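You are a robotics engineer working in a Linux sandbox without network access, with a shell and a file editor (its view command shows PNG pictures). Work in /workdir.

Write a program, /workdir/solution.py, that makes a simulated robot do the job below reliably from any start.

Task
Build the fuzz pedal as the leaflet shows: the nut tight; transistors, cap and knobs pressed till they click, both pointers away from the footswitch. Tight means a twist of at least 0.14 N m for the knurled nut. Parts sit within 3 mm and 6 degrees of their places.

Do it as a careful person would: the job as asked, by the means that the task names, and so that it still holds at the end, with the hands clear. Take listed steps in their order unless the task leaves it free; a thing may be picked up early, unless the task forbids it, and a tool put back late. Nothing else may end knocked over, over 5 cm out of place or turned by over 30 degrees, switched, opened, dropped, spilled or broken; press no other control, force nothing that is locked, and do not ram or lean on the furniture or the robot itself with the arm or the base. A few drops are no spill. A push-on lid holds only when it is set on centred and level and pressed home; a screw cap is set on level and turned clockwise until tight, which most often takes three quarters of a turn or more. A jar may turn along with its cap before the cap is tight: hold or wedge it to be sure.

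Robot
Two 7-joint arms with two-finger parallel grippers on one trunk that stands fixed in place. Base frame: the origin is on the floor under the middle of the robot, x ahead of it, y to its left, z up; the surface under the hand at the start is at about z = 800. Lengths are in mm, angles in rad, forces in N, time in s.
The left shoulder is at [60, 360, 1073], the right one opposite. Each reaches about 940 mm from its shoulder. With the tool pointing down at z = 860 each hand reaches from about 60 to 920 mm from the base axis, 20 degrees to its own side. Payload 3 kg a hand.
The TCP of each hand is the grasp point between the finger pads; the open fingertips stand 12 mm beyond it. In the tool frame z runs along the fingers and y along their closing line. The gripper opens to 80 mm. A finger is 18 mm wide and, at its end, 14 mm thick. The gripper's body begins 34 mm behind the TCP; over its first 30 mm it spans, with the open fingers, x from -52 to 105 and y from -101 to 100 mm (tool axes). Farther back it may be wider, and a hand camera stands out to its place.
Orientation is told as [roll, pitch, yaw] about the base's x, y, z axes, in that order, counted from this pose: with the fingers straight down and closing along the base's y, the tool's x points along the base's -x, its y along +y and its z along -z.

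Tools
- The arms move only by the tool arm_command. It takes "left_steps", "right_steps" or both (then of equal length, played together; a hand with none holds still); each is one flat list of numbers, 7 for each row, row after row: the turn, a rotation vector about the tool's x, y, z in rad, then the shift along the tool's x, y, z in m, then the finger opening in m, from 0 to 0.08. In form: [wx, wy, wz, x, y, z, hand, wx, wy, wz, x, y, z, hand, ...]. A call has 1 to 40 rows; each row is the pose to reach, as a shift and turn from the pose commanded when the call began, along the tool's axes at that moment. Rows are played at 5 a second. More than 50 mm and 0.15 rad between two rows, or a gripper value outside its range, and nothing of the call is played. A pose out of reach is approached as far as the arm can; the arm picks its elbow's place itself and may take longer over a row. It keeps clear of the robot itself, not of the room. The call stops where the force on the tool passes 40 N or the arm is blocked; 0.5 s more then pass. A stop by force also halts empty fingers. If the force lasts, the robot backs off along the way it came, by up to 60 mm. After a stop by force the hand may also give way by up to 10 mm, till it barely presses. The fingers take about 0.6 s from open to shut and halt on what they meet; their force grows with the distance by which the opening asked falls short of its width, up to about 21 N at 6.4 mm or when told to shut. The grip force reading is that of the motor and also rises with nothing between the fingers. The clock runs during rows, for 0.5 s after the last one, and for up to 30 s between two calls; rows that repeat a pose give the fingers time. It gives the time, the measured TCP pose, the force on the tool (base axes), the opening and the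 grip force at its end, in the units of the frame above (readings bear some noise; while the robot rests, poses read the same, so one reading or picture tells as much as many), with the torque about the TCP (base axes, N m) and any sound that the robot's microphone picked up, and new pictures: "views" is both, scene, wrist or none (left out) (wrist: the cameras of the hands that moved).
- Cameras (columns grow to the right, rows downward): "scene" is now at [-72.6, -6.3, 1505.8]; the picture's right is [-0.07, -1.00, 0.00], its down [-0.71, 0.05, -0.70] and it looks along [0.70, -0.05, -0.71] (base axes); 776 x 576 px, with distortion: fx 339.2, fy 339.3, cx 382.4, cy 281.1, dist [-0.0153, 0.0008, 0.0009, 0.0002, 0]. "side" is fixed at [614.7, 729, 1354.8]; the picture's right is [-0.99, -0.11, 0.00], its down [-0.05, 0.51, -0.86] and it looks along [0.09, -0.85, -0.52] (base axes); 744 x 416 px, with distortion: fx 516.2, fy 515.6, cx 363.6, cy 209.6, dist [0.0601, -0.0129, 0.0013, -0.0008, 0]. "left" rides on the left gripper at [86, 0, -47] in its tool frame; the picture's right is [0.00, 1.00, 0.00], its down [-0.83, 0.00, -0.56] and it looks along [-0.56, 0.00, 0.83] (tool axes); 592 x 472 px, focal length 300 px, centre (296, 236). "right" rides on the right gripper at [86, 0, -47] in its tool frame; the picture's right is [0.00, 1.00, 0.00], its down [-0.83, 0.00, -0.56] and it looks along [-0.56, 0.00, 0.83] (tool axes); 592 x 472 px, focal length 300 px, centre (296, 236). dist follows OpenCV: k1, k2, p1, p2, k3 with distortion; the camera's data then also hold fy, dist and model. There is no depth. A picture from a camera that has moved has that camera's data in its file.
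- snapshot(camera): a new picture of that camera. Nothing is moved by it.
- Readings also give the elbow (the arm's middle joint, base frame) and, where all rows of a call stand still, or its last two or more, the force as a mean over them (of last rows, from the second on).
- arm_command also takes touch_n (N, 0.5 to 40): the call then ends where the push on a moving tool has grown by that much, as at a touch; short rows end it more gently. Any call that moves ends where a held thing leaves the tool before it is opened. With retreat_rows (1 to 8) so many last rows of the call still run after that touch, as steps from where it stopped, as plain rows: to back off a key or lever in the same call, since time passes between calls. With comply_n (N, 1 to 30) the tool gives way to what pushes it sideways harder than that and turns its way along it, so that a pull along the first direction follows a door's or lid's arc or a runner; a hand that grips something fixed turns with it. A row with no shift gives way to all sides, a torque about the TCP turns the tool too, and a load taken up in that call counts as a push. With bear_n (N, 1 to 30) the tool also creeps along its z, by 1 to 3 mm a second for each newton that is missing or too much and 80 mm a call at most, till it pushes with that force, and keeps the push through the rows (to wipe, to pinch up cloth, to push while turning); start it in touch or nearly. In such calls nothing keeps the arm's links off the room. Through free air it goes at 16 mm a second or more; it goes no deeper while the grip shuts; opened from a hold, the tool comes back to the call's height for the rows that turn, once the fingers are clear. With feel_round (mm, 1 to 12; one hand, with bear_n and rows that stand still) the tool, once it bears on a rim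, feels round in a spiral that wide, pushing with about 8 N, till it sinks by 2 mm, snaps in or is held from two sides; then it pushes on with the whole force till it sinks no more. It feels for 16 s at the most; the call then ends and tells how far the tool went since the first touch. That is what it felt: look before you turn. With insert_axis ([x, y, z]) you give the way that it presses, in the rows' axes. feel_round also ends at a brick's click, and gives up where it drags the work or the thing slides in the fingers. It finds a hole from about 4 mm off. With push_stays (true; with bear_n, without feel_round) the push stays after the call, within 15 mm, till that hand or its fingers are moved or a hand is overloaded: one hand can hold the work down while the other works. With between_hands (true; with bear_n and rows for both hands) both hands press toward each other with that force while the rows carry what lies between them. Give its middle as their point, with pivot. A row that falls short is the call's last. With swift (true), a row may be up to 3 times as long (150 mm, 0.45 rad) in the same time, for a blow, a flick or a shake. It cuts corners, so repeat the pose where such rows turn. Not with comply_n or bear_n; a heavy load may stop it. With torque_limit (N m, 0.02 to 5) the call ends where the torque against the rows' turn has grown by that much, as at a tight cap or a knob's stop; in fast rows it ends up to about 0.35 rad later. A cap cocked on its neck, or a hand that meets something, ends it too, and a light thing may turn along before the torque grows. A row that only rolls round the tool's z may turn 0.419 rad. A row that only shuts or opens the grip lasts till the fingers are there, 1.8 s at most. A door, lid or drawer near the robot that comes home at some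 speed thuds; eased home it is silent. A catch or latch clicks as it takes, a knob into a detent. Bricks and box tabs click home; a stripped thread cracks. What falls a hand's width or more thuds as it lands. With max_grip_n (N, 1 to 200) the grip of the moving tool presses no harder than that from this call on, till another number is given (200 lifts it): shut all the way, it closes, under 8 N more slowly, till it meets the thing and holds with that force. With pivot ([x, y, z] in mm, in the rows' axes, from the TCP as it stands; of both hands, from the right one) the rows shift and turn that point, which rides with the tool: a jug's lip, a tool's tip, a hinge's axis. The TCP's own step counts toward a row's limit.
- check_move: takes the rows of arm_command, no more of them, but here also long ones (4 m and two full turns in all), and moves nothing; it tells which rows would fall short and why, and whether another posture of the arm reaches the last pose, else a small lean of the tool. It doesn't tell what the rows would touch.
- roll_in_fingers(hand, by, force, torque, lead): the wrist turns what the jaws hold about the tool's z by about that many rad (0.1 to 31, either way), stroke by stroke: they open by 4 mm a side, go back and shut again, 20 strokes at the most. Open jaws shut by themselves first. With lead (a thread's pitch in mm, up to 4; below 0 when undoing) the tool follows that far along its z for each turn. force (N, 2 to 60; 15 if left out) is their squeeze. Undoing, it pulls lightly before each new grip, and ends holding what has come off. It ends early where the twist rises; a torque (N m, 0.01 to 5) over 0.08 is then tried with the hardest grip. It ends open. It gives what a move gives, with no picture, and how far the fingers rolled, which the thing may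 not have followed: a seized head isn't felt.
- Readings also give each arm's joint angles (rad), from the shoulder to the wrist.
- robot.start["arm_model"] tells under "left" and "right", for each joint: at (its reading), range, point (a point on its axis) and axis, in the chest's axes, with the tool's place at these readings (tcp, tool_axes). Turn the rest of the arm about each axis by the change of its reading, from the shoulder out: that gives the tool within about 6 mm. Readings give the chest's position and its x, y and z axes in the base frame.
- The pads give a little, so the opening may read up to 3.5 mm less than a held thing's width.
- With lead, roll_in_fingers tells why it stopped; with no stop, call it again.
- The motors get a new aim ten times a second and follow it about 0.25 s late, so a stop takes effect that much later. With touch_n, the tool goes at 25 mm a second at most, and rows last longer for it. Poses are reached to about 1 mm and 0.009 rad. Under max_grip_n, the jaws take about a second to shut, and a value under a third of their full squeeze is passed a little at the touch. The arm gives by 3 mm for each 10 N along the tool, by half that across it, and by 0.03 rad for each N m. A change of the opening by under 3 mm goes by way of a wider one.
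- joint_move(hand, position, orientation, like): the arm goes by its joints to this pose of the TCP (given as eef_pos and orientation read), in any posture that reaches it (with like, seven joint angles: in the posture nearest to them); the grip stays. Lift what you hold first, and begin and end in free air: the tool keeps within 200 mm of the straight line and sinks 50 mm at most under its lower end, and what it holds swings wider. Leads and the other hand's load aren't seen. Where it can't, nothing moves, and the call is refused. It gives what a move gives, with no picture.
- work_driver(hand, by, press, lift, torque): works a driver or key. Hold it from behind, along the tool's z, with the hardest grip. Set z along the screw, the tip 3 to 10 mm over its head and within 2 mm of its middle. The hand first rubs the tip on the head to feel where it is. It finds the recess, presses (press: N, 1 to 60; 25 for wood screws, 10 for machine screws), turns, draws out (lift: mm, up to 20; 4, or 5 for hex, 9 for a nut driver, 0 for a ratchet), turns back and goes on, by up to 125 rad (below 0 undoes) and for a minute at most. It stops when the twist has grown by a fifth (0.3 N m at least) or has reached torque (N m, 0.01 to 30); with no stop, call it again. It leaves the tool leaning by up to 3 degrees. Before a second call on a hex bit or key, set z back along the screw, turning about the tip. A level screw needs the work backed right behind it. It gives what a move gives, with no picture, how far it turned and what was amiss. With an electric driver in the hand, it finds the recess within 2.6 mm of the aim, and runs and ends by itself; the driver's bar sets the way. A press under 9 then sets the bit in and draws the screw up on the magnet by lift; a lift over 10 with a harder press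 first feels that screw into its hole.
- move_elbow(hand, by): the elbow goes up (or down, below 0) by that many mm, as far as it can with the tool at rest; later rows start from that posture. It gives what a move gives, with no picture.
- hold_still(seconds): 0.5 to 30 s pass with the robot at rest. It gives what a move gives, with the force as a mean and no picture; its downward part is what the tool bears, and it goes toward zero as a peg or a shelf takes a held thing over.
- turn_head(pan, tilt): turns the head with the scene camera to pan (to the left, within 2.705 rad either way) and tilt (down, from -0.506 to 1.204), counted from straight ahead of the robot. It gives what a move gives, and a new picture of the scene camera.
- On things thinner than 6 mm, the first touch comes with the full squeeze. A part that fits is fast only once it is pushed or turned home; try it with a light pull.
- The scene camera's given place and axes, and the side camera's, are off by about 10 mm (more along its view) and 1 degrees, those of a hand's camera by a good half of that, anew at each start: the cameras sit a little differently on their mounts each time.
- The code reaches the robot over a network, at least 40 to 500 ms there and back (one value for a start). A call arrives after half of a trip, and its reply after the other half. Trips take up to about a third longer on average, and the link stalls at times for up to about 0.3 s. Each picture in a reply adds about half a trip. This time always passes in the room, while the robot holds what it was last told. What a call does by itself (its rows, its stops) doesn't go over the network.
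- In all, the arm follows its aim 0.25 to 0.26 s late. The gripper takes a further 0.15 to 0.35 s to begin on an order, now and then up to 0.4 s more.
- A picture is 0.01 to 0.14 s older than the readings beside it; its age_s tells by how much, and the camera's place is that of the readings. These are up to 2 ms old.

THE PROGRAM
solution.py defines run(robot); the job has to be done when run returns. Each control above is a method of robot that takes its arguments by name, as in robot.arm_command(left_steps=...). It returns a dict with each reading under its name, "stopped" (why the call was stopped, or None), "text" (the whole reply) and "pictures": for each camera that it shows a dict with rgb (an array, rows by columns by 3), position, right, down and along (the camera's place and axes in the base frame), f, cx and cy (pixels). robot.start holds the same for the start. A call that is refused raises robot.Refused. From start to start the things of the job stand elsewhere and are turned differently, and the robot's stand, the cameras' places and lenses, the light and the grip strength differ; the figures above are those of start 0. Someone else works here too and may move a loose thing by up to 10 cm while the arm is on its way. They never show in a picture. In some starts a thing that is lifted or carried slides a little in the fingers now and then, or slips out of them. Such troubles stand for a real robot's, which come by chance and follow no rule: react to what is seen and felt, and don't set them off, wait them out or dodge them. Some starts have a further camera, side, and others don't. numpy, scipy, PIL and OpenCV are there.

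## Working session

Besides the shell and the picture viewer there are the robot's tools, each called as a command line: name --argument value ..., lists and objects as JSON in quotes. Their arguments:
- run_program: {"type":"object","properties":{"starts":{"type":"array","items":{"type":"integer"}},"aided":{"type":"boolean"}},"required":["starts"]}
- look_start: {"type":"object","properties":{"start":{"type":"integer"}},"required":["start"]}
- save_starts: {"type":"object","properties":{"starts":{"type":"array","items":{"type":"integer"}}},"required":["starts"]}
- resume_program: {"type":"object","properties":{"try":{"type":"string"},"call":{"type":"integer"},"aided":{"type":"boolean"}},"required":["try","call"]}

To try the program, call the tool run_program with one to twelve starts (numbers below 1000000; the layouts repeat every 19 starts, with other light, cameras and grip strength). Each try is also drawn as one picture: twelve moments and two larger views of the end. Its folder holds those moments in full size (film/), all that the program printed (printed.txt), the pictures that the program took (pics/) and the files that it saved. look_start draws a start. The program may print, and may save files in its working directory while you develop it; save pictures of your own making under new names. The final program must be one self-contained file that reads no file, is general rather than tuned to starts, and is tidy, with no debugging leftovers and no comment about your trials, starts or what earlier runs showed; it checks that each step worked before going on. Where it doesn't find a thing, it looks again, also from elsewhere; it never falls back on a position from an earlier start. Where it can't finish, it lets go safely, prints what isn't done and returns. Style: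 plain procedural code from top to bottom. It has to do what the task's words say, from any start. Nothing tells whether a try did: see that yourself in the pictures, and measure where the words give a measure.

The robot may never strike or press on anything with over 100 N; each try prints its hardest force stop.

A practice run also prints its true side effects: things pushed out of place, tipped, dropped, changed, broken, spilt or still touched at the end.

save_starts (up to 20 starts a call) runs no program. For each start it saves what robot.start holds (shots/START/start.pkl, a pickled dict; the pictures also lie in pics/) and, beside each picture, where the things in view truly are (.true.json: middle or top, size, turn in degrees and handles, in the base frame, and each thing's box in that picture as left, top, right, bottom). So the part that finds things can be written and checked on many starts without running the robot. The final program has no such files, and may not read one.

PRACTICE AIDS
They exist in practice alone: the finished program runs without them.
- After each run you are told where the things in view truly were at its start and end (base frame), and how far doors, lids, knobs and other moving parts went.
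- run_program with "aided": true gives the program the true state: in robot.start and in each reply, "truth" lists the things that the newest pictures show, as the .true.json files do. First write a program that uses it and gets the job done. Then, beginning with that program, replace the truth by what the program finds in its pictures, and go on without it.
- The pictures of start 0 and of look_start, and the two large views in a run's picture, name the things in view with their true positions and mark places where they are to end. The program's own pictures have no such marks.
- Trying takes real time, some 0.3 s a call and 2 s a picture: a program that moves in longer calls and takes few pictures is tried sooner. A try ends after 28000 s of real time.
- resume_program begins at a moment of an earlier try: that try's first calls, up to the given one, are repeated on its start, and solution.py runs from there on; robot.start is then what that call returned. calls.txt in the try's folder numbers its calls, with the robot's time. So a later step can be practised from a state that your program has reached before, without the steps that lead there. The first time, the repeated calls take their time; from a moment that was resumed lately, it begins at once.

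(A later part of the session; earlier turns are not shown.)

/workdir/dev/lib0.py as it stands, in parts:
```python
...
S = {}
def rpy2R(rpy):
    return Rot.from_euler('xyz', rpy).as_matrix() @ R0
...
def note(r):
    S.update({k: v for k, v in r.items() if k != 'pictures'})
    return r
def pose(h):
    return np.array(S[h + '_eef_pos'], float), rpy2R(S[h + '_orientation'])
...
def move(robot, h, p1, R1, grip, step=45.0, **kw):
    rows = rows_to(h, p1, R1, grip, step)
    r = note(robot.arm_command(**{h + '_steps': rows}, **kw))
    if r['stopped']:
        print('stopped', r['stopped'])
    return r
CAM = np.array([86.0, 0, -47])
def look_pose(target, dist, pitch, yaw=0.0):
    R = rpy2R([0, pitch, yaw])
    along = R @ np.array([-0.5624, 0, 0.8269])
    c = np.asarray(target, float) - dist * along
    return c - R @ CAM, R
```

run_program --starts '[0]'

```text
start 0: the program ran to its end; ended at 23 s after 14 calls; force stops 0; side effects: none; picture: runs/002_start0/film.png
truly, at the start (base frame, mm): fuzz circuit board middle [659.0, -100.0, 840.0], turned -90.0 degrees; nine volt battery middle [777.0, -156.0, 816.0], turned -79.0 degrees; pedal cover middle [615.0, 105.0, 829.0], turned -90.0 degrees; germanium transistor middle [556.0, -246.0, 820.0], turned 81.0 degrees; germanium transistor middle [509.0, 32.0, 808.0], turned 86.0 degrees; knurled nut middle [730.0, 124.0, 805.0], turned 60.0 degrees; footswitch cap middle [491.0, 107.0, 806.0], turned 45.0 degrees; pointer knob middle [729.0, 248.0, 808.0], turned -48.0 degrees; pointer knob middle [753.0, 76.0, 808.0], turned -98.0 degrees; jack plug middle [768.0, -260.0, 807.0], turned -90.0 degrees; jack plug middle [768.0, -300.0, 807.0], turned -90.0 degrees; fuzz pedal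 leaflet middle [615.0, -485.0, 933.0], turned -90.0 degrees; jack plug middle [776.0, -133.0, 807.0], turned -74.0 degrees; jack plug middle [765.0, -95.0, 807.0], turned -74.0 degrees; cell tester middle [800.0, -420.0, 814.0], turned -90.0 degrees; pedal base middle [615.0, 0.0, 846.0], turned -90.0 degrees
truly, at the end (base frame, mm): fuzz circuit board middle [659.0, -100.0, 840.0], turned -90.0 degrees; nine volt battery middle [777.0, -156.0, 816.0], turned -79.0 degrees; pedal cover middle [615.0, 105.0, 829.0], turned -90.0 degrees; germanium transistor middle [556.0, -246.0, 820.0], turned 81.0 degrees; germanium transistor middle [509.0, 32.0, 808.0], turned 86.0 degrees; knurled nut middle [730.0, 124.0, 805.0], turned 60.0 degrees; footswitch cap middle [491.0, 107.0, 806.0], turned 45.0 degrees; pointer knob middle [729.0, 248.0, 808.0], turned -48.0 degrees; pointer knob middle [753.0, 76.0, 808.0], turned -98.0 degrees; fuzz pedal leaflet middle [615.0, -485.0, 933.0], turned -90.0 degrees; scrap tray middle [615.0, -745.0, 815.0], turned -90.0 degrees; valve guard middle [587.0, -930.0, 912.0], turned -90.0 degrees; pickup bobbin middle [775.0, -560.0, 807.0], turned -87.0 degrees; guitar bridge middle [780.0, -675.0, 806.0], turned -90.0 degrees; amplifier head middle [609.0, -930.0, 852.0], turned -90.0 degrees; plastic card middle [790.0, -790.0, 801.0], turned -89.0 degrees
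[ 394.30859511 -485.         1083.47876809] time_s: 4.2
left_eef_pos: [525.6, 329.1, 1099.8]
left_orientation: [0.0, 0.0, 0.0]
left_ft_force: [0.5, 0.7, -0.2]
left_torque: [-0.02, 0.03, -0.06]
left_gripper_width: 80.2
left_grip_force: 0.0
left_joint angles: [-0.014, -0.265, 0.075, 2.286, 0.023, 1.121, 0.049]
left_elbow: [51.7, 353.7, 1402.1]
right_eef_pos: [394.5, -484.4, 1084.5]
right_orientation: [0.0, -0.502, 0.0]
right_ft_force: [0.6, 0.2, 0.2]
right_torque: [0.04, 0.02, 0.03]
right_gripper_width: 80.2
right_grip_force: 0.0
right_joint angles: [-0.117, -0.92, -0.339, 2.944, -0.143, 0.62, -0.295]
right_elbow: [-147.4, -362.3, 1326.1]
right joints allow a turn about the tool's z of: [3.316, -4.014]
chest position: [0.2, 0.2, 1073.1]
chest axes: [[1.0, -0.0002, -0.0001], [0.0002, 1.0, -0.0002], [0.0001, 0.0002, 1.0]]
head pan, tilt: [-0.068, 0.792]
[ 557.25695377 -340.         1079.79193298] [555.9, -340.2, 1079.8] None
[ 557.25695377 -435.         1079.79193298] [558.7, -434.9, 1079.1] None
[ 557.25695377 -535.         1079.79193298] [557.9, -536.1, 1079.4] None
[ 557.25695377 -630.         1079.79193298] [556.4, -629.7, 1081.4] None
[ 517.25695377 -340.         1004.79193298] [519.3, -338.8, 1003.8] None
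[ 517.25695377 -435.         1004.79193298] [517.1, -435.8, 1005.9] None
[ 517.25695377 -535.         1004.79193298] [516.7, -534.5, 1004.5] None
[ 517.25695377 -630.         1004.79193298] [517.1, -631.0, 1004.7] None
[ 487.25695377 -340.          939.79193298] [488.6, -339.7, 937.1] None
[ 487.25695377 -435.          939.79193298] [486.7, -434.3, 940.9] None
[ 487.25695377 -535.          939.79193298] [486.9, -535.1, 940.1] None
[ 487.25695377 -630.          939.79193298] [487.1, -630.1, 938.8] None
```

```bash
cd /workdir; ls runs/002_start0 runs/002_start0/pics; cat runs/002_start0/calls.txt | head -5 | cut -c1-200
cat > dev/mont.py <<'E'
import sys,cv2,numpy as np
# mont.py out cols scale [crop x0,y0,x1,y1|-] [rot] files...
out,cols,sc,crop,rot=sys.argv[1],int(sys.argv[2]),float(sys.argv[3]),sys.argv[4],int(sys.argv[5])
ims=[]
for f in sys.argv[6:]:
    im=cv2.imread(f)
    if crop!='-':
        x0,y0,x1,y1=map(int,crop.split(',')); im=im[y0:y1,x0:x1]
    if rot: im=im[::-1,::-1]
    im=cv2.resize(im,None,fx=sc,fy=sc,interpolation=cv2.INTER_CUBIC if sc>=1 else cv2.INTER_AREA)
    cv2.putText(im,f.split('/')[-1][:-4],(2,12),0,0.45,(0,255,255),1)
    ims.append(im)
h=max(i.shape[0] for i in ims);w=max(i.shape[1] for i in ims)
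rows=(len(ims)+cols-1)//cols
W=np.zeros((rows*h,cols*w,3),np.uint8)
for k,i in enumerate(ims): W[k//cols*h:k//cols*h+i.shape[0],k%cols*w:k%cols*w+i.shape[1]]=i
cv2.imwrite(out,W)
E
python3 dev/mont.py dev/m.png 1 2.2 - 1 $(ls runs/002_start0/pics/*right.png | sed -n 2p)
```

```text
runs/002_start0:
calls.txt
film
film.png
pics
printed.txt
solution.py

runs/002_start0/pics:
000_left.json
000_left.png
000_right.json
000_right.png
000_scene.json
000_scene.png
000_side.json
000_side.png
002_right.json
002_right.png
003_right.json
003_right.png
005_right.json
005_right.png
006_right.json
006_right.png
007_right.json
007_right.png
008_right.json
008_right.png
010_right.json
010_right.png
011_right.json
011_right.png
012_right.json
012_right.png
013_right.json
013_right.png
015_right.json
015_right.png
016_right.json
016_right.png
017_right.json
017_right.png
1 2.4 s arm_command
2 4.2 s arm_command
3 6.6 s arm_command
4 8.7 s arm_command
5 10.1 s arm_command
```

View /workdir/dev/m.png

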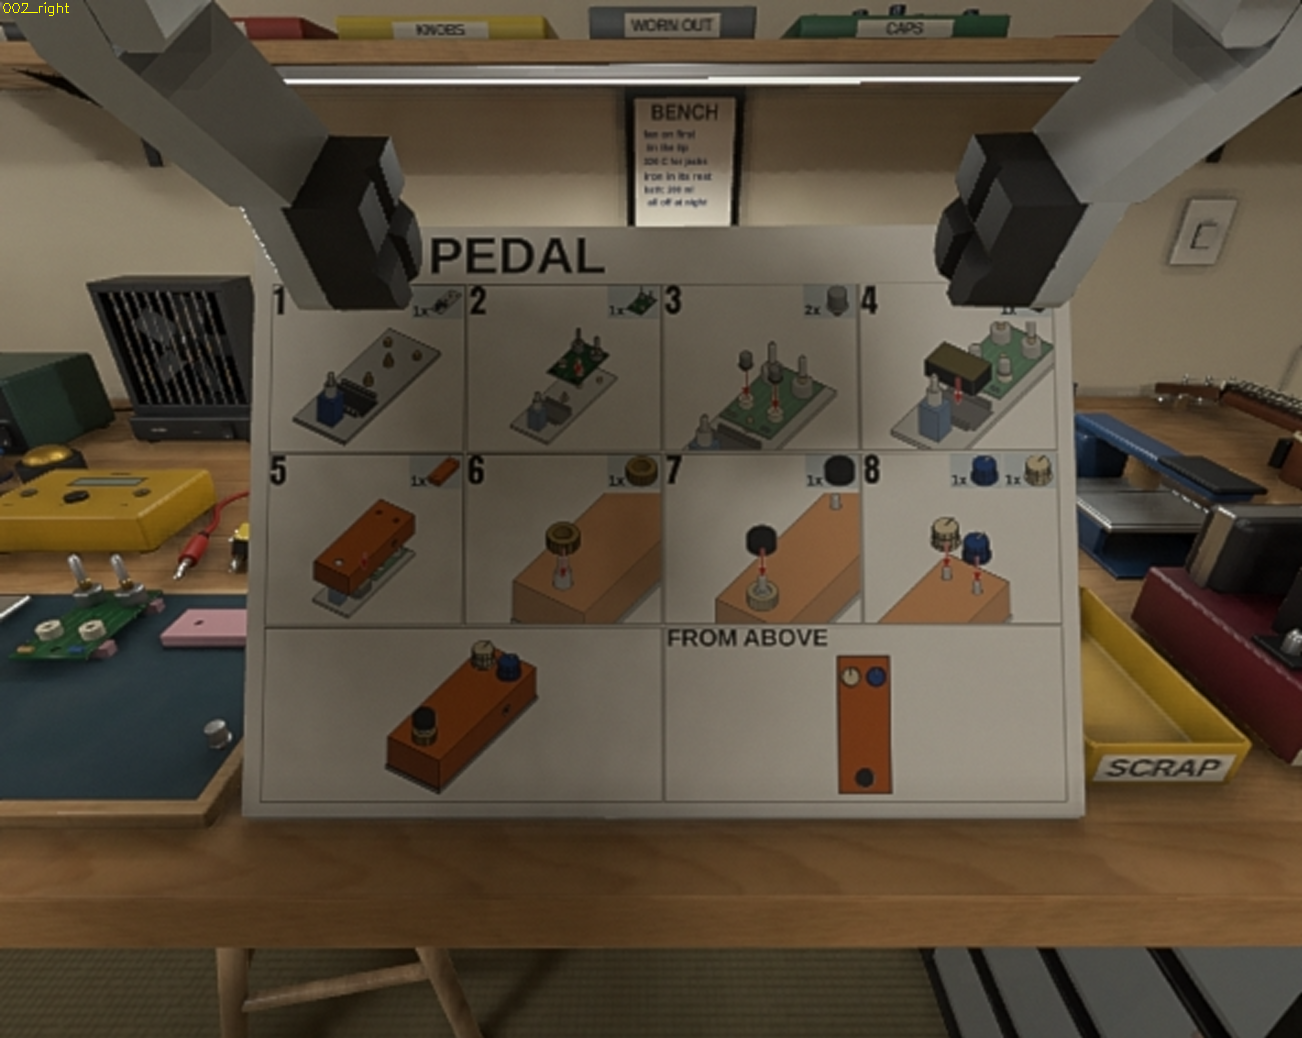

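```bash
cd /workdir; P=runs/002_start0/pics; python3 dev/mont.py dev/m.png 2 2.6 130,130,460,400 1 $P/003_right.png $P/005_right.png $P/006_right.png $P/007_right.png;  python3 dev/mont.py dev/m2.png 2 2.6 130,100,460,370 1 $P/011_right.png $P/012_right.png $P/015_right.png $P/016_right.png
```

```text
(no output)
```

View /workdir/dev/m.png

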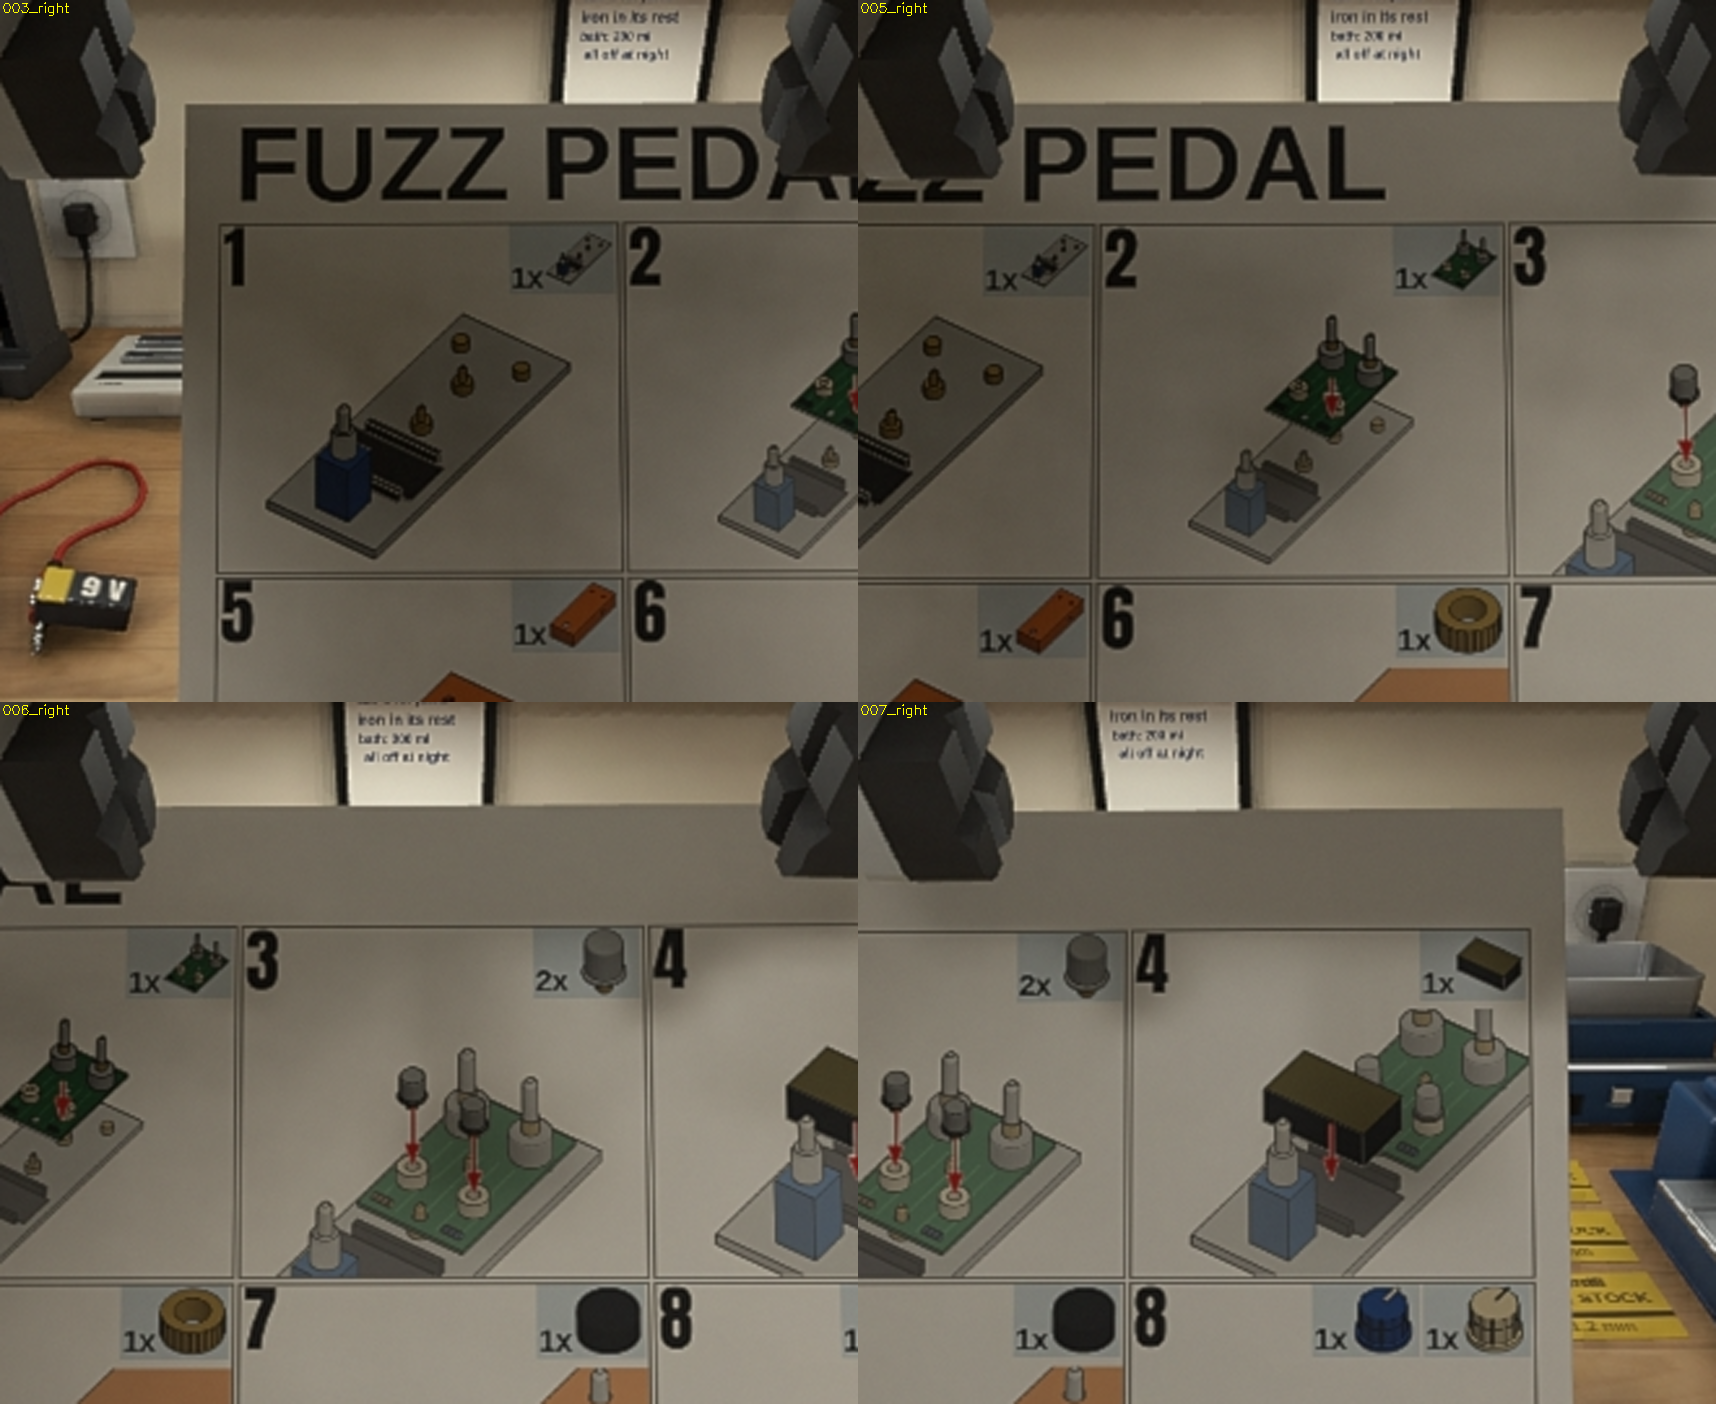

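View /workdir/dev/m2.png

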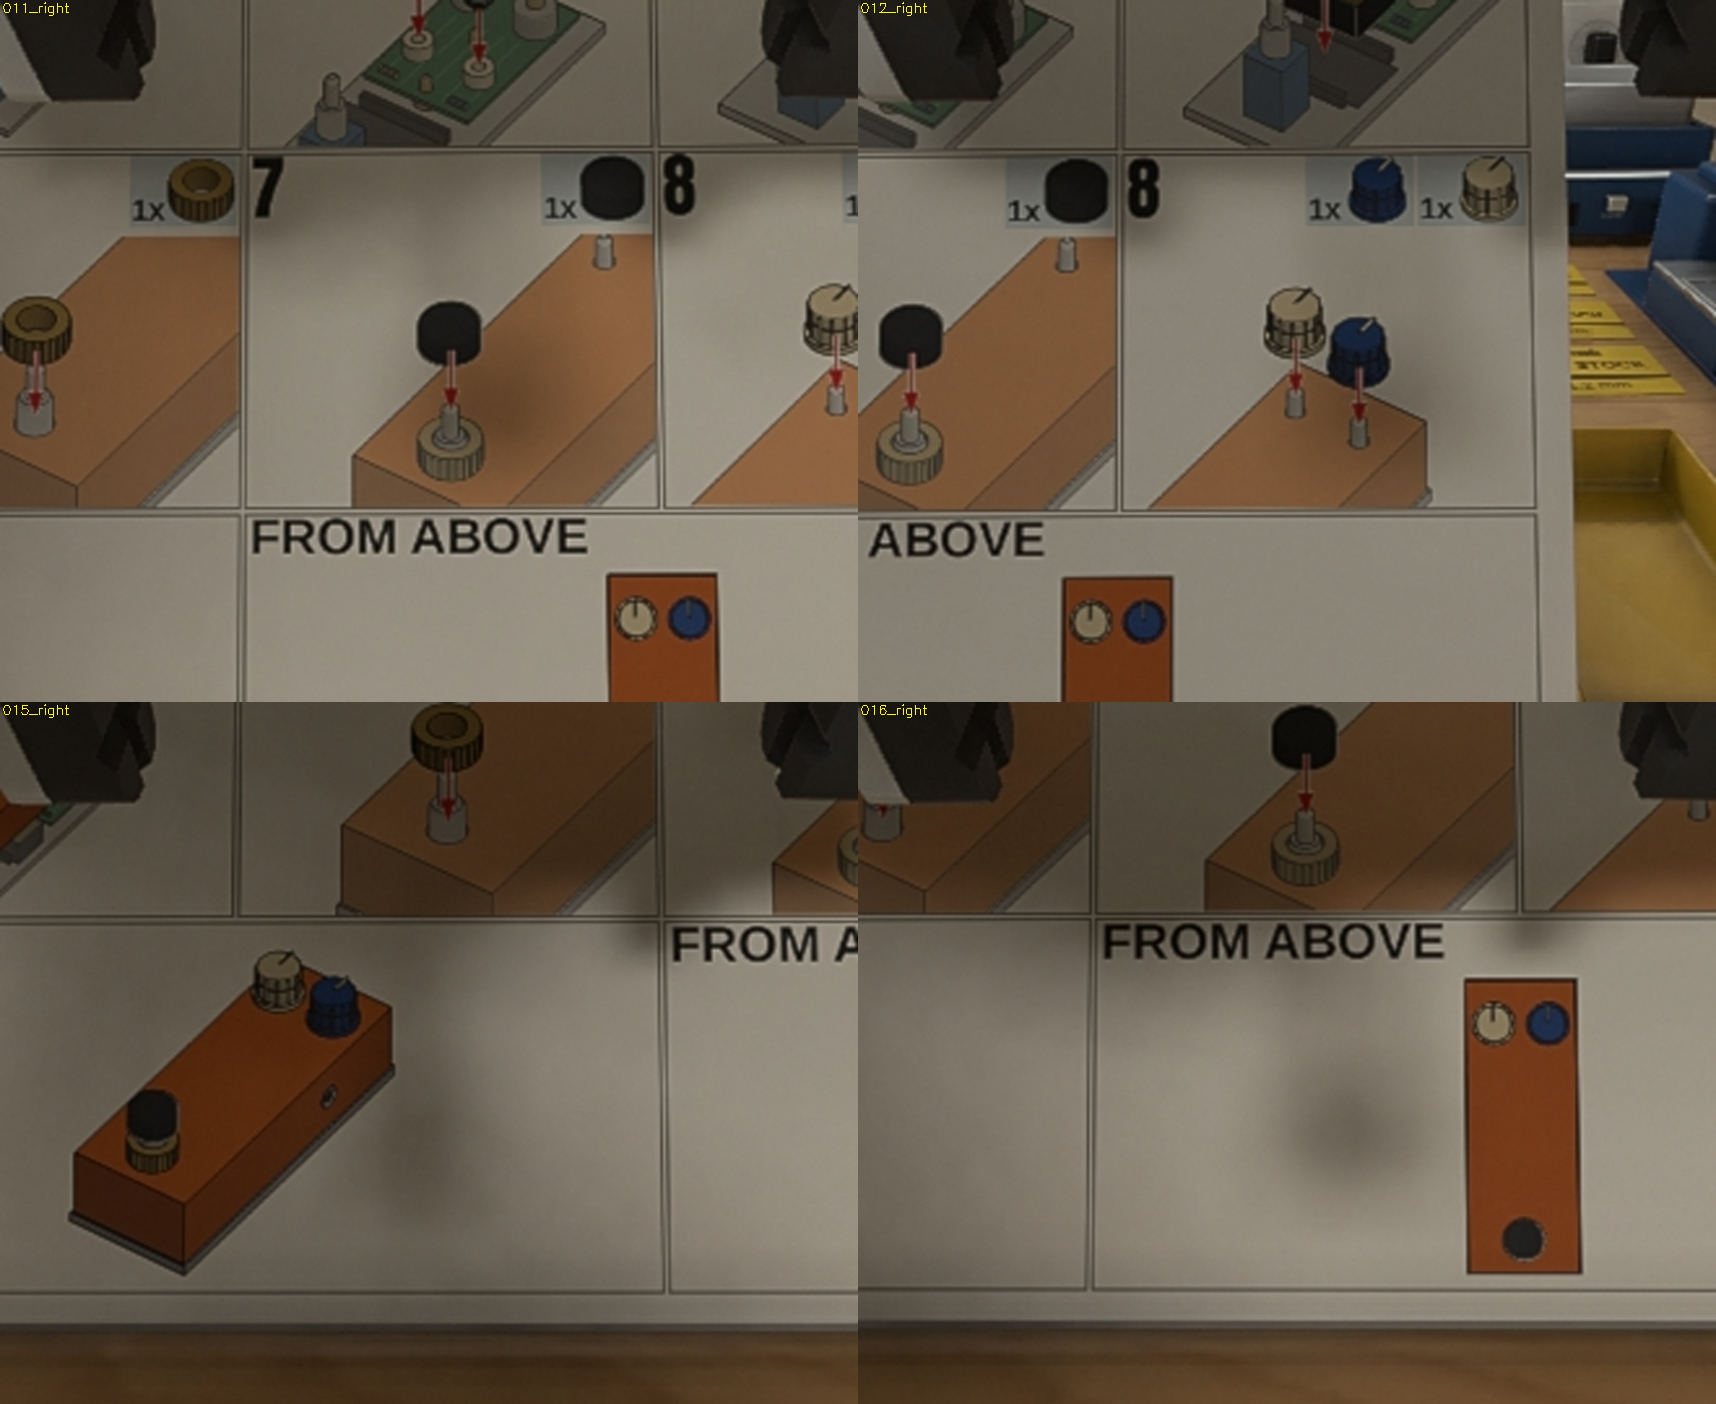

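```bash
cd /workdir; cat dev/lib0.py - > solution.py <<'E'

def run(robot):
    note(robot.start)
    def shot(h,t,d,pitch,yaw=0,name=''):
        p,R=look_pose(t,d,pitch,yaw)
        r=move(robot,h,p,R,80)
        r=note(robot.hold_still(0.6))
        r=note(robot.snapshot(camera=h))
        pic=r['pictures'][h]
        import pickle
        pickle.dump((pic,pose(h)),open(f'v_{name}.pkl','wb'))
        cv2.imwrite(f'v_{name}.png',pic['rgb'][:,:,::-1])
        print(name,p.round(1),S[h+'_eef_pos'],S[h+'_orientation'],S['time_s'])
    h='right'
    move(robot,h,[600,-60,1113],rpy2R([0,0,0]),80)
    shot(h,[615,-100,812],300,0.597,0,'over')
    shot(h,[660,0,820],150,0.597,0,'base1')
    shot(h,[575,0,820],170,0.597,0,'base2')
    shot(h,[615,0,830],190,0,0,'base3')
    shot(h,[615,0,830],190,0,1.2,'base4')
    shot(h,[660,-100,825],150,0.597,0,'board1')
    shot(h,[660,-100,825],160,0.0,0,'board2')
    shot(h,[660,-100,825],160,-0.1,-1.0,'board3')
    shot(h,[556,-246,820],120,0.0,-0.5,'tr1')
    move(robot,h,[600,-150,1000],rpy2R([0,0,0]),80)
    shot(h,[777,-156,816],140,0.0,0,'bat1')
    move(robot,h,[600,-200,1150],rpy2R([0,0,0]),80)
    h='left'
    shot(h,[615,105,846],170,0.597,0,'cover1')
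    shot(h,[740,100,808],160,0.0,0,'nut1')
    shot(h,[729,248,808],125,0.0,0,'knob1')
    move(robot,h,[600,200,980],rpy2R([0,0,0]),80)
    shot(h,[495,70,808],170,0.0,0,'cap1')
E
```

```text
(no output)
```

run_program --starts '[0]'

```text
start 0: the program crashed; ended at 3 s after 2 calls; force stops 0; side effects: none; picture: runs/003_start0/film.png
truly, at the start (base frame, mm): fuzz circuit board middle [659.0, -100.0, 840.0], turned -90.0 degrees; nine volt battery middle [777.0, -156.0, 816.0], turned -79.0 degrees; pedal cover middle [615.0, 105.0, 829.0], turned -90.0 degrees; germanium transistor middle [556.0, -246.0, 820.0], turned 81.0 degrees; germanium transistor middle [509.0, 32.0, 808.0], turned 86.0 degrees; knurled nut middle [730.0, 124.0, 805.0], turned 60.0 degrees; footswitch cap middle [491.0, 107.0, 806.0], turned 45.0 degrees; pointer knob middle [729.0, 248.0, 808.0], turned -48.0 degrees; pointer knob middle [753.0, 76.0, 808.0], turned -98.0 degrees; jack plug middle [768.0, -260.0, 807.0], turned -90.0 degrees; jack plug middle [768.0, -300.0, 807.0], turned -90.0 degrees; fuzz pedal leaflet middle [615.0, -485.0, 933.0], turned -90.0 degrees; jack plug middle [776.0, -133.0, 807.0], turned -74.0 degrees; jack plug middle [765.0, -95.0, 807.0], turned -74.0 degrees; cell tester middle [800.0, -420.0, 814.0], turned -90.0 degrees; pedal base middle [615.0, 0.0, 846.0], turned -90.0 degrees
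truly, at the end (base frame, mm): fuzz circuit board middle [659.0, -100.0, 840.0], turned -90.0 degrees; nine volt battery middle [777.0, -156.0, 816.0], turned -79.0 degrees; pedal cover middle [615.0, 105.0, 829.0], turned -90.0 degrees; germanium transistor middle [556.0, -246.0, 820.0], turned 81.0 degrees; germanium transistor middle [509.0, 32.0, 808.0], turned 86.0 degrees; knurled nut middle [730.0, 124.0, 805.0], turned 60.0 degrees; footswitch cap middle [491.0, 107.0, 806.0], turned 45.0 degrees; pointer knob middle [729.0, 248.0, 808.0], turned -48.0 degrees; pointer knob middle [753.0, 76.0, 808.0], turned -98.0 degrees; pedal base middle [615.0, 0.0, 846.0], turned -90.0 degrees; pedal work board middle [615.0, 0.0, 810.0], turned -90.0 degrees; jack plug middle [765.0, -95.0, 807.0], turned -74.0 degrees; jack plug middle [776.0, -133.0, 807.0], turned -74.0 degrees; cable tester in socket middle [822.0, -30.0, 841.0], turned to 0.0 degrees (shut 0.0, open 30.0); cable tester test button middle [812.0, 20.0, 842.0], slid to -0.0 (shut 0.0, open 3.0); cable tester middle [830.0, 20.0, 820.0], turned -90.0 degrees
truly, parts that move: cable tester in socket turns from 0 (shut) to 30 (open) degrees: 0 at the start, 0 to 0 on the way, 0 at the end; cable tester test button slides from 0 (shut) to 3 (open) mm: -0 at the start, -0 to -0 on the way, -0 at the end; cable tester out socket turns from 0 (shut) to 30 (open) degrees: 0 at the start, 0 to 0 on the way, 0 at the end
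Traceback (most recent call last):
  File "solution.py", line 52, in run
    shot(h,[615,-100,812],300,0.597,0,'over')
    ~~~~^^^^^^^^^^^^^^^^^^^^^^^^^^^^^^^^^^^^^
  File "solution.py", line 43, in shot
    r=note(robot.hold_still(0.6))
           ~~~~~~~~~~~~~~~~^^^^^
TypeError: Robot.__getattr__.<locals>.call() takes 0 positional arguments but 1 was given
```

```bash
cd /workdir; sed -i 's/hold_still(0.6)/hold_still(seconds=0.6)/' solution.py
```

```text
(no output)
```

run_program --starts '[0]'

```text
start 0: the program ran to its end; ended at 52 s after 46 calls; force stops 0; side effects: none; picture: runs/004_start0/film.png
truly, at the start (base frame, mm): fuzz circuit board middle [659.0, -100.0, 840.0], turned -90.0 degrees; nine volt battery middle [777.0, -156.0, 816.0], turned -79.0 degrees; pedal cover middle [615.0, 105.0, 829.0], turned -90.0 degrees; germanium transistor middle [556.0, -246.0, 820.0], turned 81.0 degrees; germanium transistor middle [509.0, 32.0, 808.0], turned 86.0 degrees; knurled nut middle [730.0, 124.0, 805.0], turned 60.0 degrees; footswitch cap middle [491.0, 107.0, 806.0], turned 45.0 degrees; pointer knob middle [729.0, 248.0, 808.0], turned -48.0 degrees; pointer knob middle [753.0, 76.0, 808.0], turned -98.0 degrees; jack plug middle [768.0, -260.0, 807.0], turned -90.0 degrees; jack plug middle [768.0, -300.0, 807.0], turned -90.0 degrees; fuzz pedal leaflet middle [615.0, -485.0, 933.0], turned -90.0 degrees; jack plug middle [776.0, -133.0, 807.0], turned -74.0 degrees; jack plug middle [765.0, -95.0, 807.0], turned -74.0 degrees; cell tester middle [800.0, -420.0, 814.0], turned -90.0 degrees; pedal base middle [615.0, 0.0, 846.0], turned -90.0 degrees
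truly, at the end (base frame, mm): fuzz circuit board middle [659.0, -100.0, 840.0], turned -90.0 degrees; nine volt battery middle [777.0, -156.0, 816.0], turned -79.0 degrees; pedal cover middle [615.0, 105.0, 829.0], turned -90.0 degrees; germanium transistor middle [556.0, -246.0, 820.0], turned 81.0 degrees; germanium transistor middle [509.0, 32.0, 808.0], turned 86.0 degrees; knurled nut middle [730.0, 124.0, 805.0], turned 60.0 degrees; footswitch cap middle [491.0, 107.0, 806.0], turned 45.0 degrees; pointer knob middle [729.0, 248.0, 808.0], turned -48.0 degrees; pointer knob middle [753.0, 76.0, 808.0], turned -98.0 degrees; pedal base middle [615.0, 0.0, 846.0], turned -90.0 degrees; pedal work board middle [615.0, 0.0, 810.0], turned -90.0 degrees; hook-up wire middle [760.0, 188.0, 802.0], turned -90.0 degrees; cable tester test button middle [812.0, 20.0, 842.0], slid to -0.0 (shut 0.0, open 3.0); cable tester out socket middle [822.0, 70.0, 841.0], turned to 0.0 degrees (shut 0.0, open 30.0); jack plug middle [765.0, -95.0, 807.0], turned -74.0 degrees; cable tester in socket middle [822.0, -30.0, 841.0], turned to 0.0 degrees (shut 0.0, open 30.0)
truly, parts that move: cable tester in socket turns from 0 (shut) to 30 (open) degrees: 0 at the start, 0 to 0 on the way, 0 at the end; cable tester test button slides from 0 (shut) to 3 (open) mm: -0 at the start, -0 to -0 on the way, -0 at the end; cable tester out socket turns from 0 (shut) to 30 (open) degrees: 0 at the start, 0 to 0 on the way, 0 at the end
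over [ 659.6 -100.  1024.8] [659.8, -99.9, 1025.2] [0.005, 0.593, 0.005] 4.6
base1 [704.7   0.  882.8] [671.9, -71.6, 985.4] [0.005, 0.595, 0.007] 7.1
base2 [619.7   0.  902.8] [619.2, -0.5, 902.7] [-0.005, 0.6, -0.005] 10.1
base3 [594.1   0.  940.1] [594.7, -0.5, 940.7] [0.0, -0.003, -0.001] 13.3
base4 [607.4 -19.4 940.1] [606.5, -19.4, 939.9] [0.002, 0.002, 1.202] 17.0
board1 [ 704.7 -100.   887.8] [697.5, -94.3, 891.3] [0.035, 0.557, 0.106] 21.2
board2 [ 656.  -100.   910.3] [655.4, -99.4, 909.9] [0.002, -0.002, 0.0] 24.5
board3 [653.3 -89.5 909.5] [653.6, -89.8, 909.2] [-0.004, -0.1, -0.999] 28.1
tr1 [ 572.2 -254.9  872.2] [571.8, -254.3, 872.4] [-0.002, -0.007, -0.505] 31.1
bat1 [ 784.3 -156.   884.8] [783.6, -155.0, 882.9] [0.001, 0.003, -0.002] 35.6
cover1 [659.7 105.  928.8] [659.7, 104.9, 928.1] [0.003, 0.597, 0.002] 41.5
nut1 [736.  100.  893.3] [735.8, 99.5, 894.2] [-0.002, -0.001, -0.002] 44.5
knob1 [744.7 248.  864.4] [744.4, 249.5, 865.4] [-0.002, -0.002, -0.002] 47.3
cap1 [485.4  70.  901.6] [486.9, 69.0, 901.4] [0.006, 0.003, 0.002] 52.0
```

```bash
cd /workdir; ls runs/004_start0 | tr '\n' ' '; P=runs/004_start0; python3 dev/mont.py dev/m.png 3 1.1 - 1 $P/v_{over,base2,base3,base4,board1,board2}.png; python3 dev/mont.py dev/m2.png 3 1.1 - 1 $P/v_{board3,tr1,bat1,cover1,nut1,cap1}.png
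```

```text
calls.txt film film.png pics printed.txt solution.py v_base1.pkl v_base1.png v_base2.pkl v_base2.png v_base3.pkl v_base3.png v_base4.pkl v_base4.png v_bat1.pkl v_bat1.png v_board1.pkl v_board1.png v_board2.pkl v_board2.png v_board3.pkl v_board3.png v_cap1.pkl v_cap1.png v_cover1.pkl v_cover1.png v_knob1.pkl v_knob1.png v_nut1.pkl v_nut1.png v_over.pkl v_over.png v_tr1.pkl v_tr1.png 
```

View /workdir/dev/m.png

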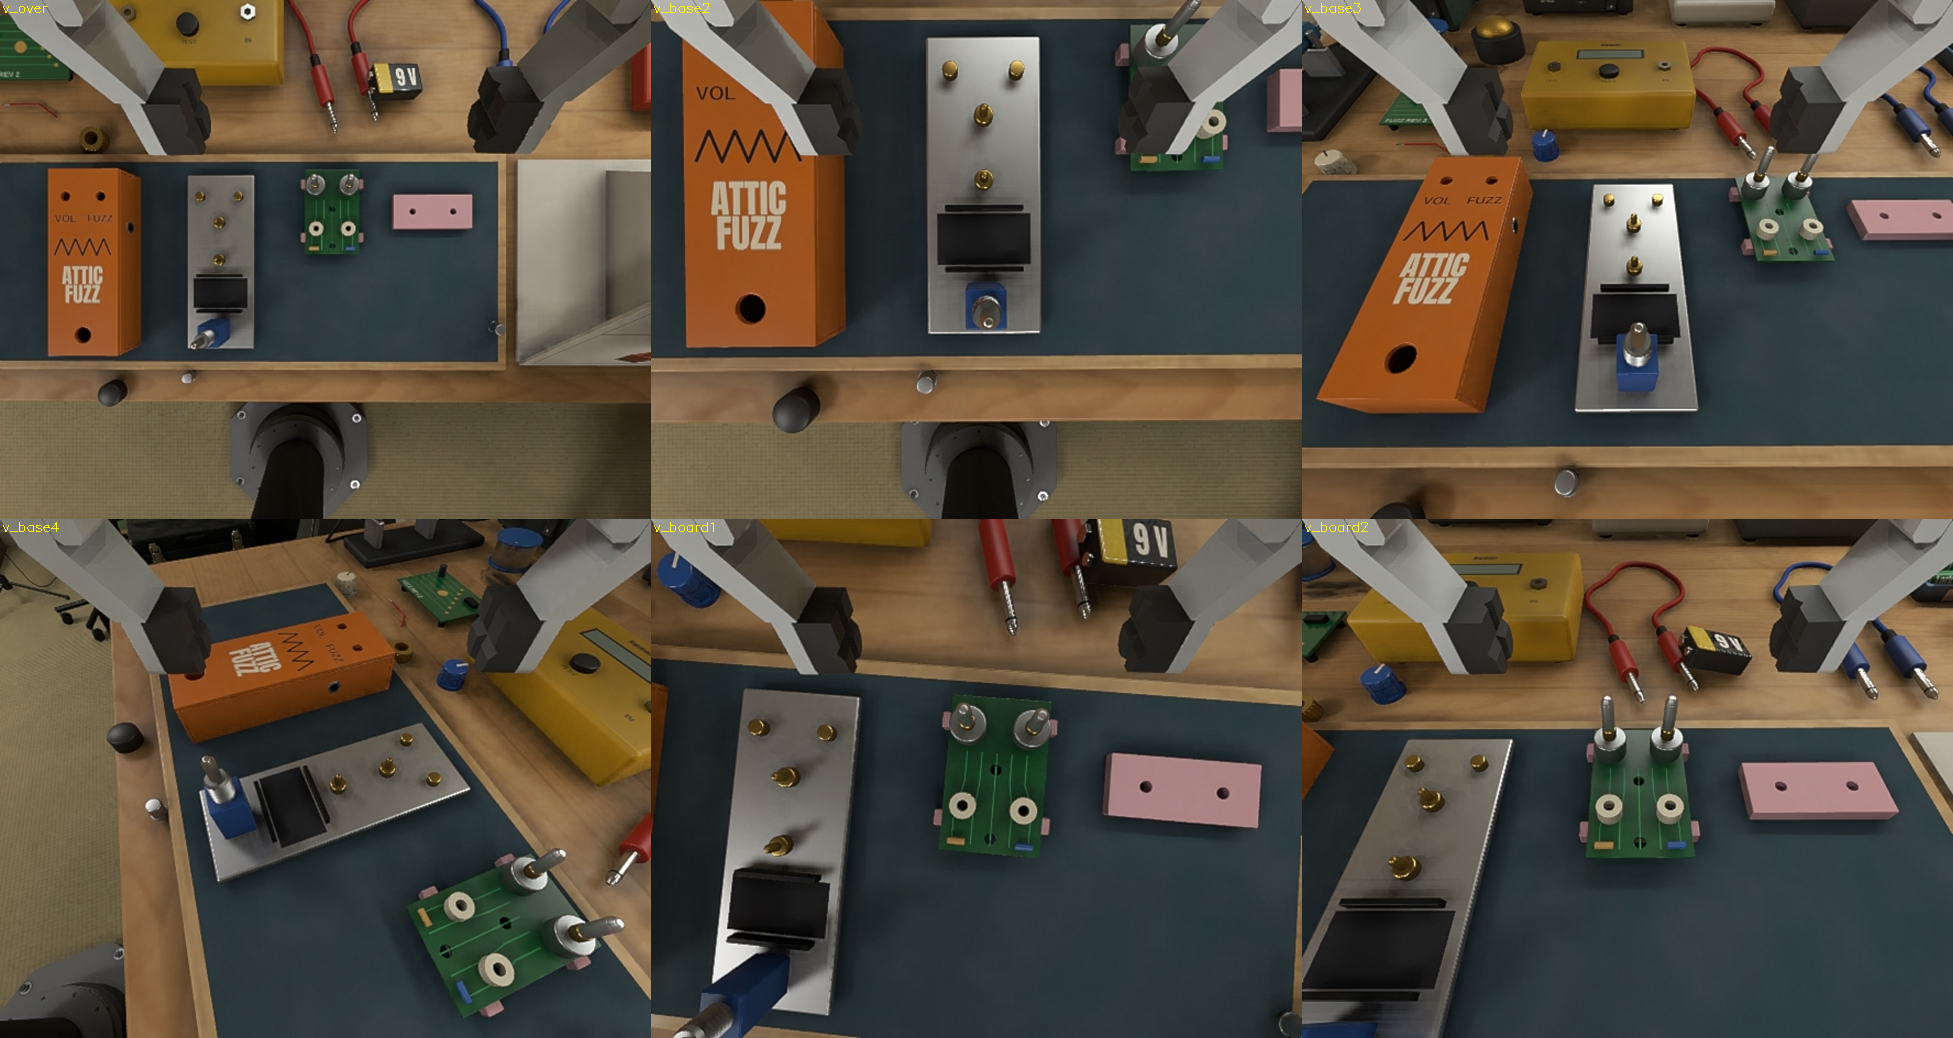

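View /workdir/dev/m2.png

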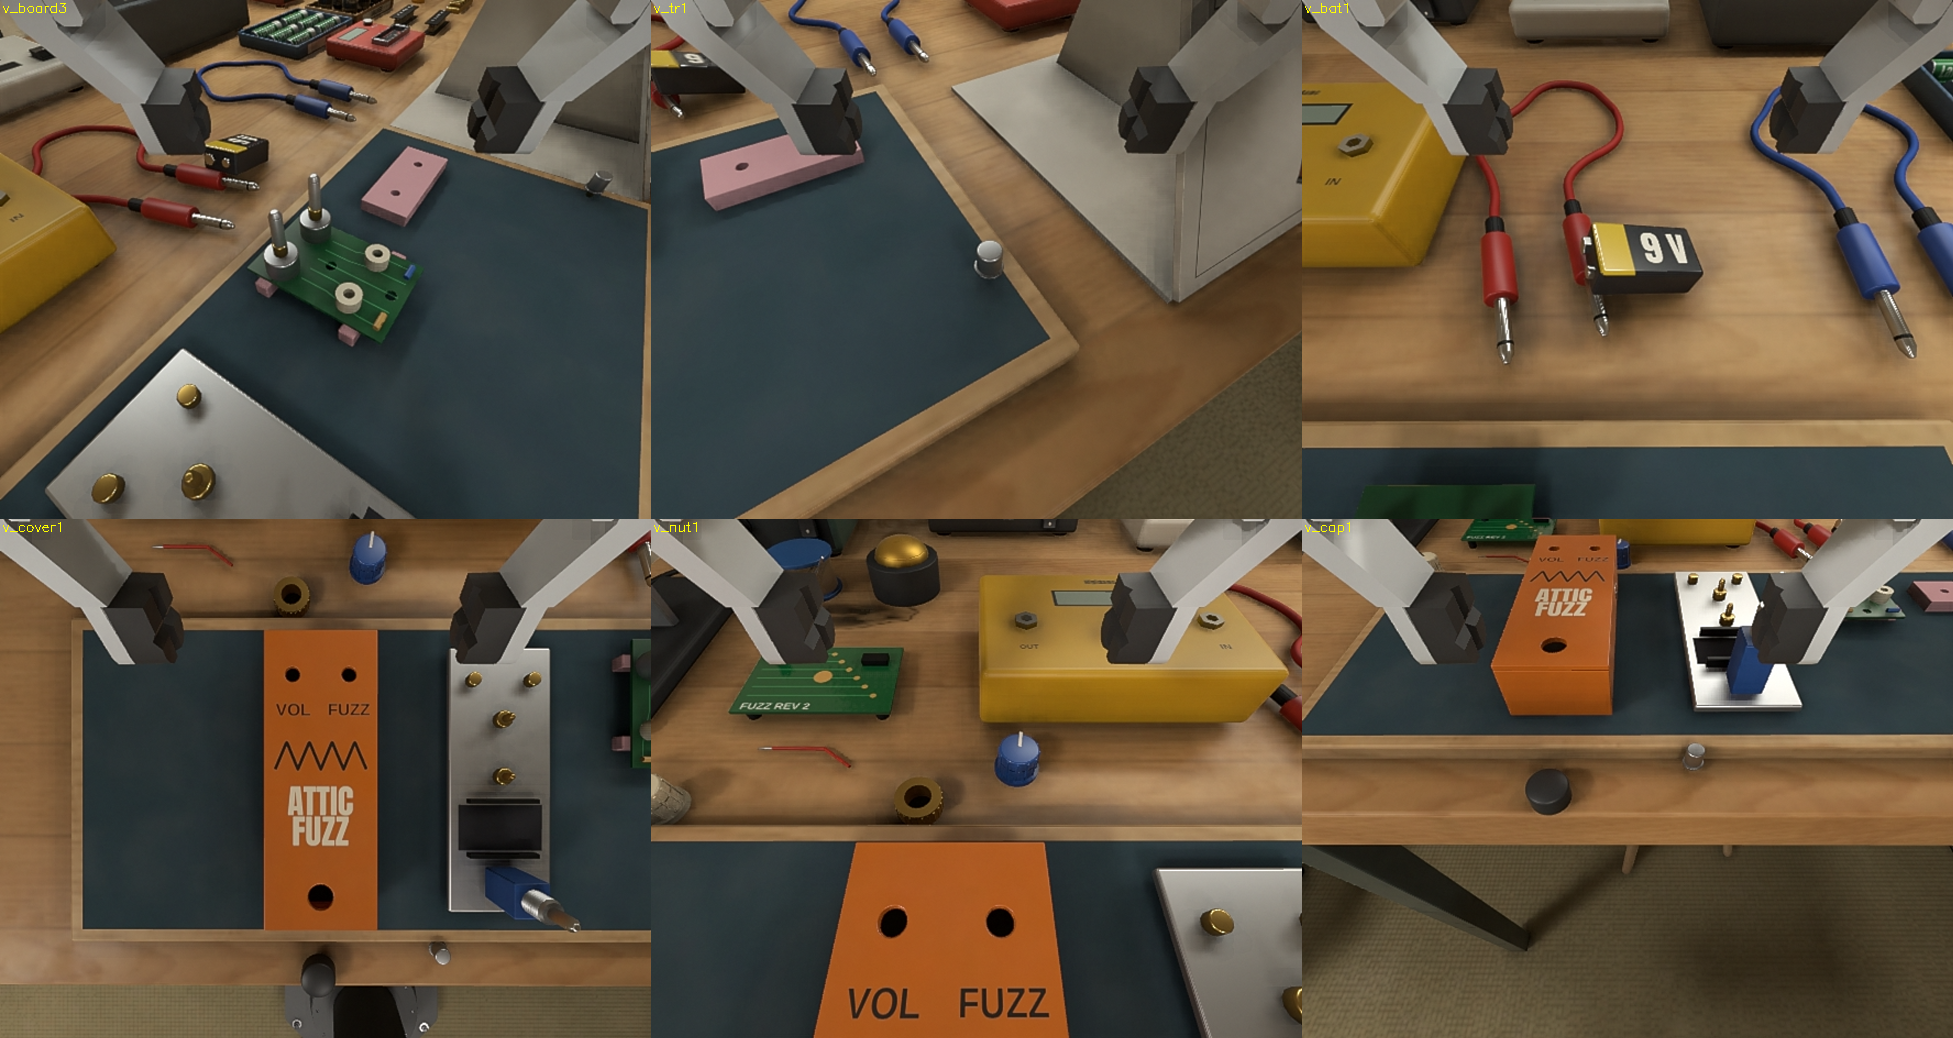

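```bash
cd /workdir; cat >> dev/lib0.py <<'E'
import pickle
def shot(robot,h,name):
    r=note(robot.hold_still(seconds=0.6))
    r=note(robot.snapshot(camera=h))
    pic=r['pictures'][h]
    pickle.dump((pic,pose(h),dict(S)),open(f'v_{name}.pkl','wb'))
    cv2.imwrite(f'v_{name}.png',pic['rgb'][:,:,::-1])
def cam_pose(c,along,up=(0,0,1)):
    a=np.array(along,float);a/=np.linalg.norm(a)
    d=np.array(up,float); d-=a*(a@d); d/=np.linalg.norm(d)
    r=np.cross(d,a)
    Rc=np.array([[0,1,0],[-0.8269,0,-0.5624],[-0.5624,0,0.8269]]).T
    R=Rot.from_matrix(np.c_[r,d,a]@Rc.T).as_matrix()
    return np.array(c,float)-R@CAM,R
E
cat dev/lib0.py - > solution.py <<'E'

def run(robot):
    note(robot.start)
    def go(h,p,R,g=80):
        move(robot,h,p,R,g)
    h='right'
    go(h,[600,-100,1113],rpy2R([0,0,0]))
    k=0
    for t,d,pitch,yaw in (([615,0,820],260,0.5,0),([615,0,820],220,0.2,0.9),([615,0,820],220,0.0,1.5),([615,0,820],200,0,0),([615,-30,820],220,0.3,-0.8),([615,-30,820],220,0.0,-1.4),([640,-100,820],200,0.4,0),([640,-100,820],300,0.3,0.5)):
        p,R=look_pose(t,d,pitch,yaw)
        go(h,p,R); shot(robot,h,f'c{k}'); k+=1
    go(h,[520,-200,1150],rpy2R([0,0,0]))
    go('left',[520,200,1100],rpy2R([0,0,0]),30)
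    p,R=cam_pose([520,-130,1140],[0,1,0])
    go(h,p,R); shot(robot,h,'g0'); print(S['right_eef_pos'],p)
    go('left',[520,150,1100],rpy2R([0,0,1.5708]),30); shot(robot,h,'g1')
    go('left',[520,150,1100],rpy2R([0,0,0]),30)
    go('left',[520,150,1100],rpy2R([0,0,-1.5708]),30); shot(robot,h,'g2')
    go('left',[520,150,1150],rpy2R([0,0,0]),30)
    go('left',[520,100,1140],rpy2R([-1.5708,0,0]),30); shot(robot,h,'g3')
    print(S['left_eef_pos'],S['left_orientation'])
    go('left',[520,10,1140],rpy2R([-1.5708,0,0]),10); shot(robot,h,'g4')
    go('left',[520,100,1140],rpy2R([-1.5708,0,0]),10)
    go('left',[520,100,1140],rpy2R([0,0,0]),30)
    go('left',[520,30,1140],rpy2R([0,0,1.5708]),30); shot(robot,h,'g5')
    print(robot.check_move(left_steps=[0,0,0,-0.6,0,0.1,0.05])['text'])
    print(robot.check_move(left_steps=[0,0,0,0,-0.5,0.1,0.05]))
E
```

```text
(no output)
```

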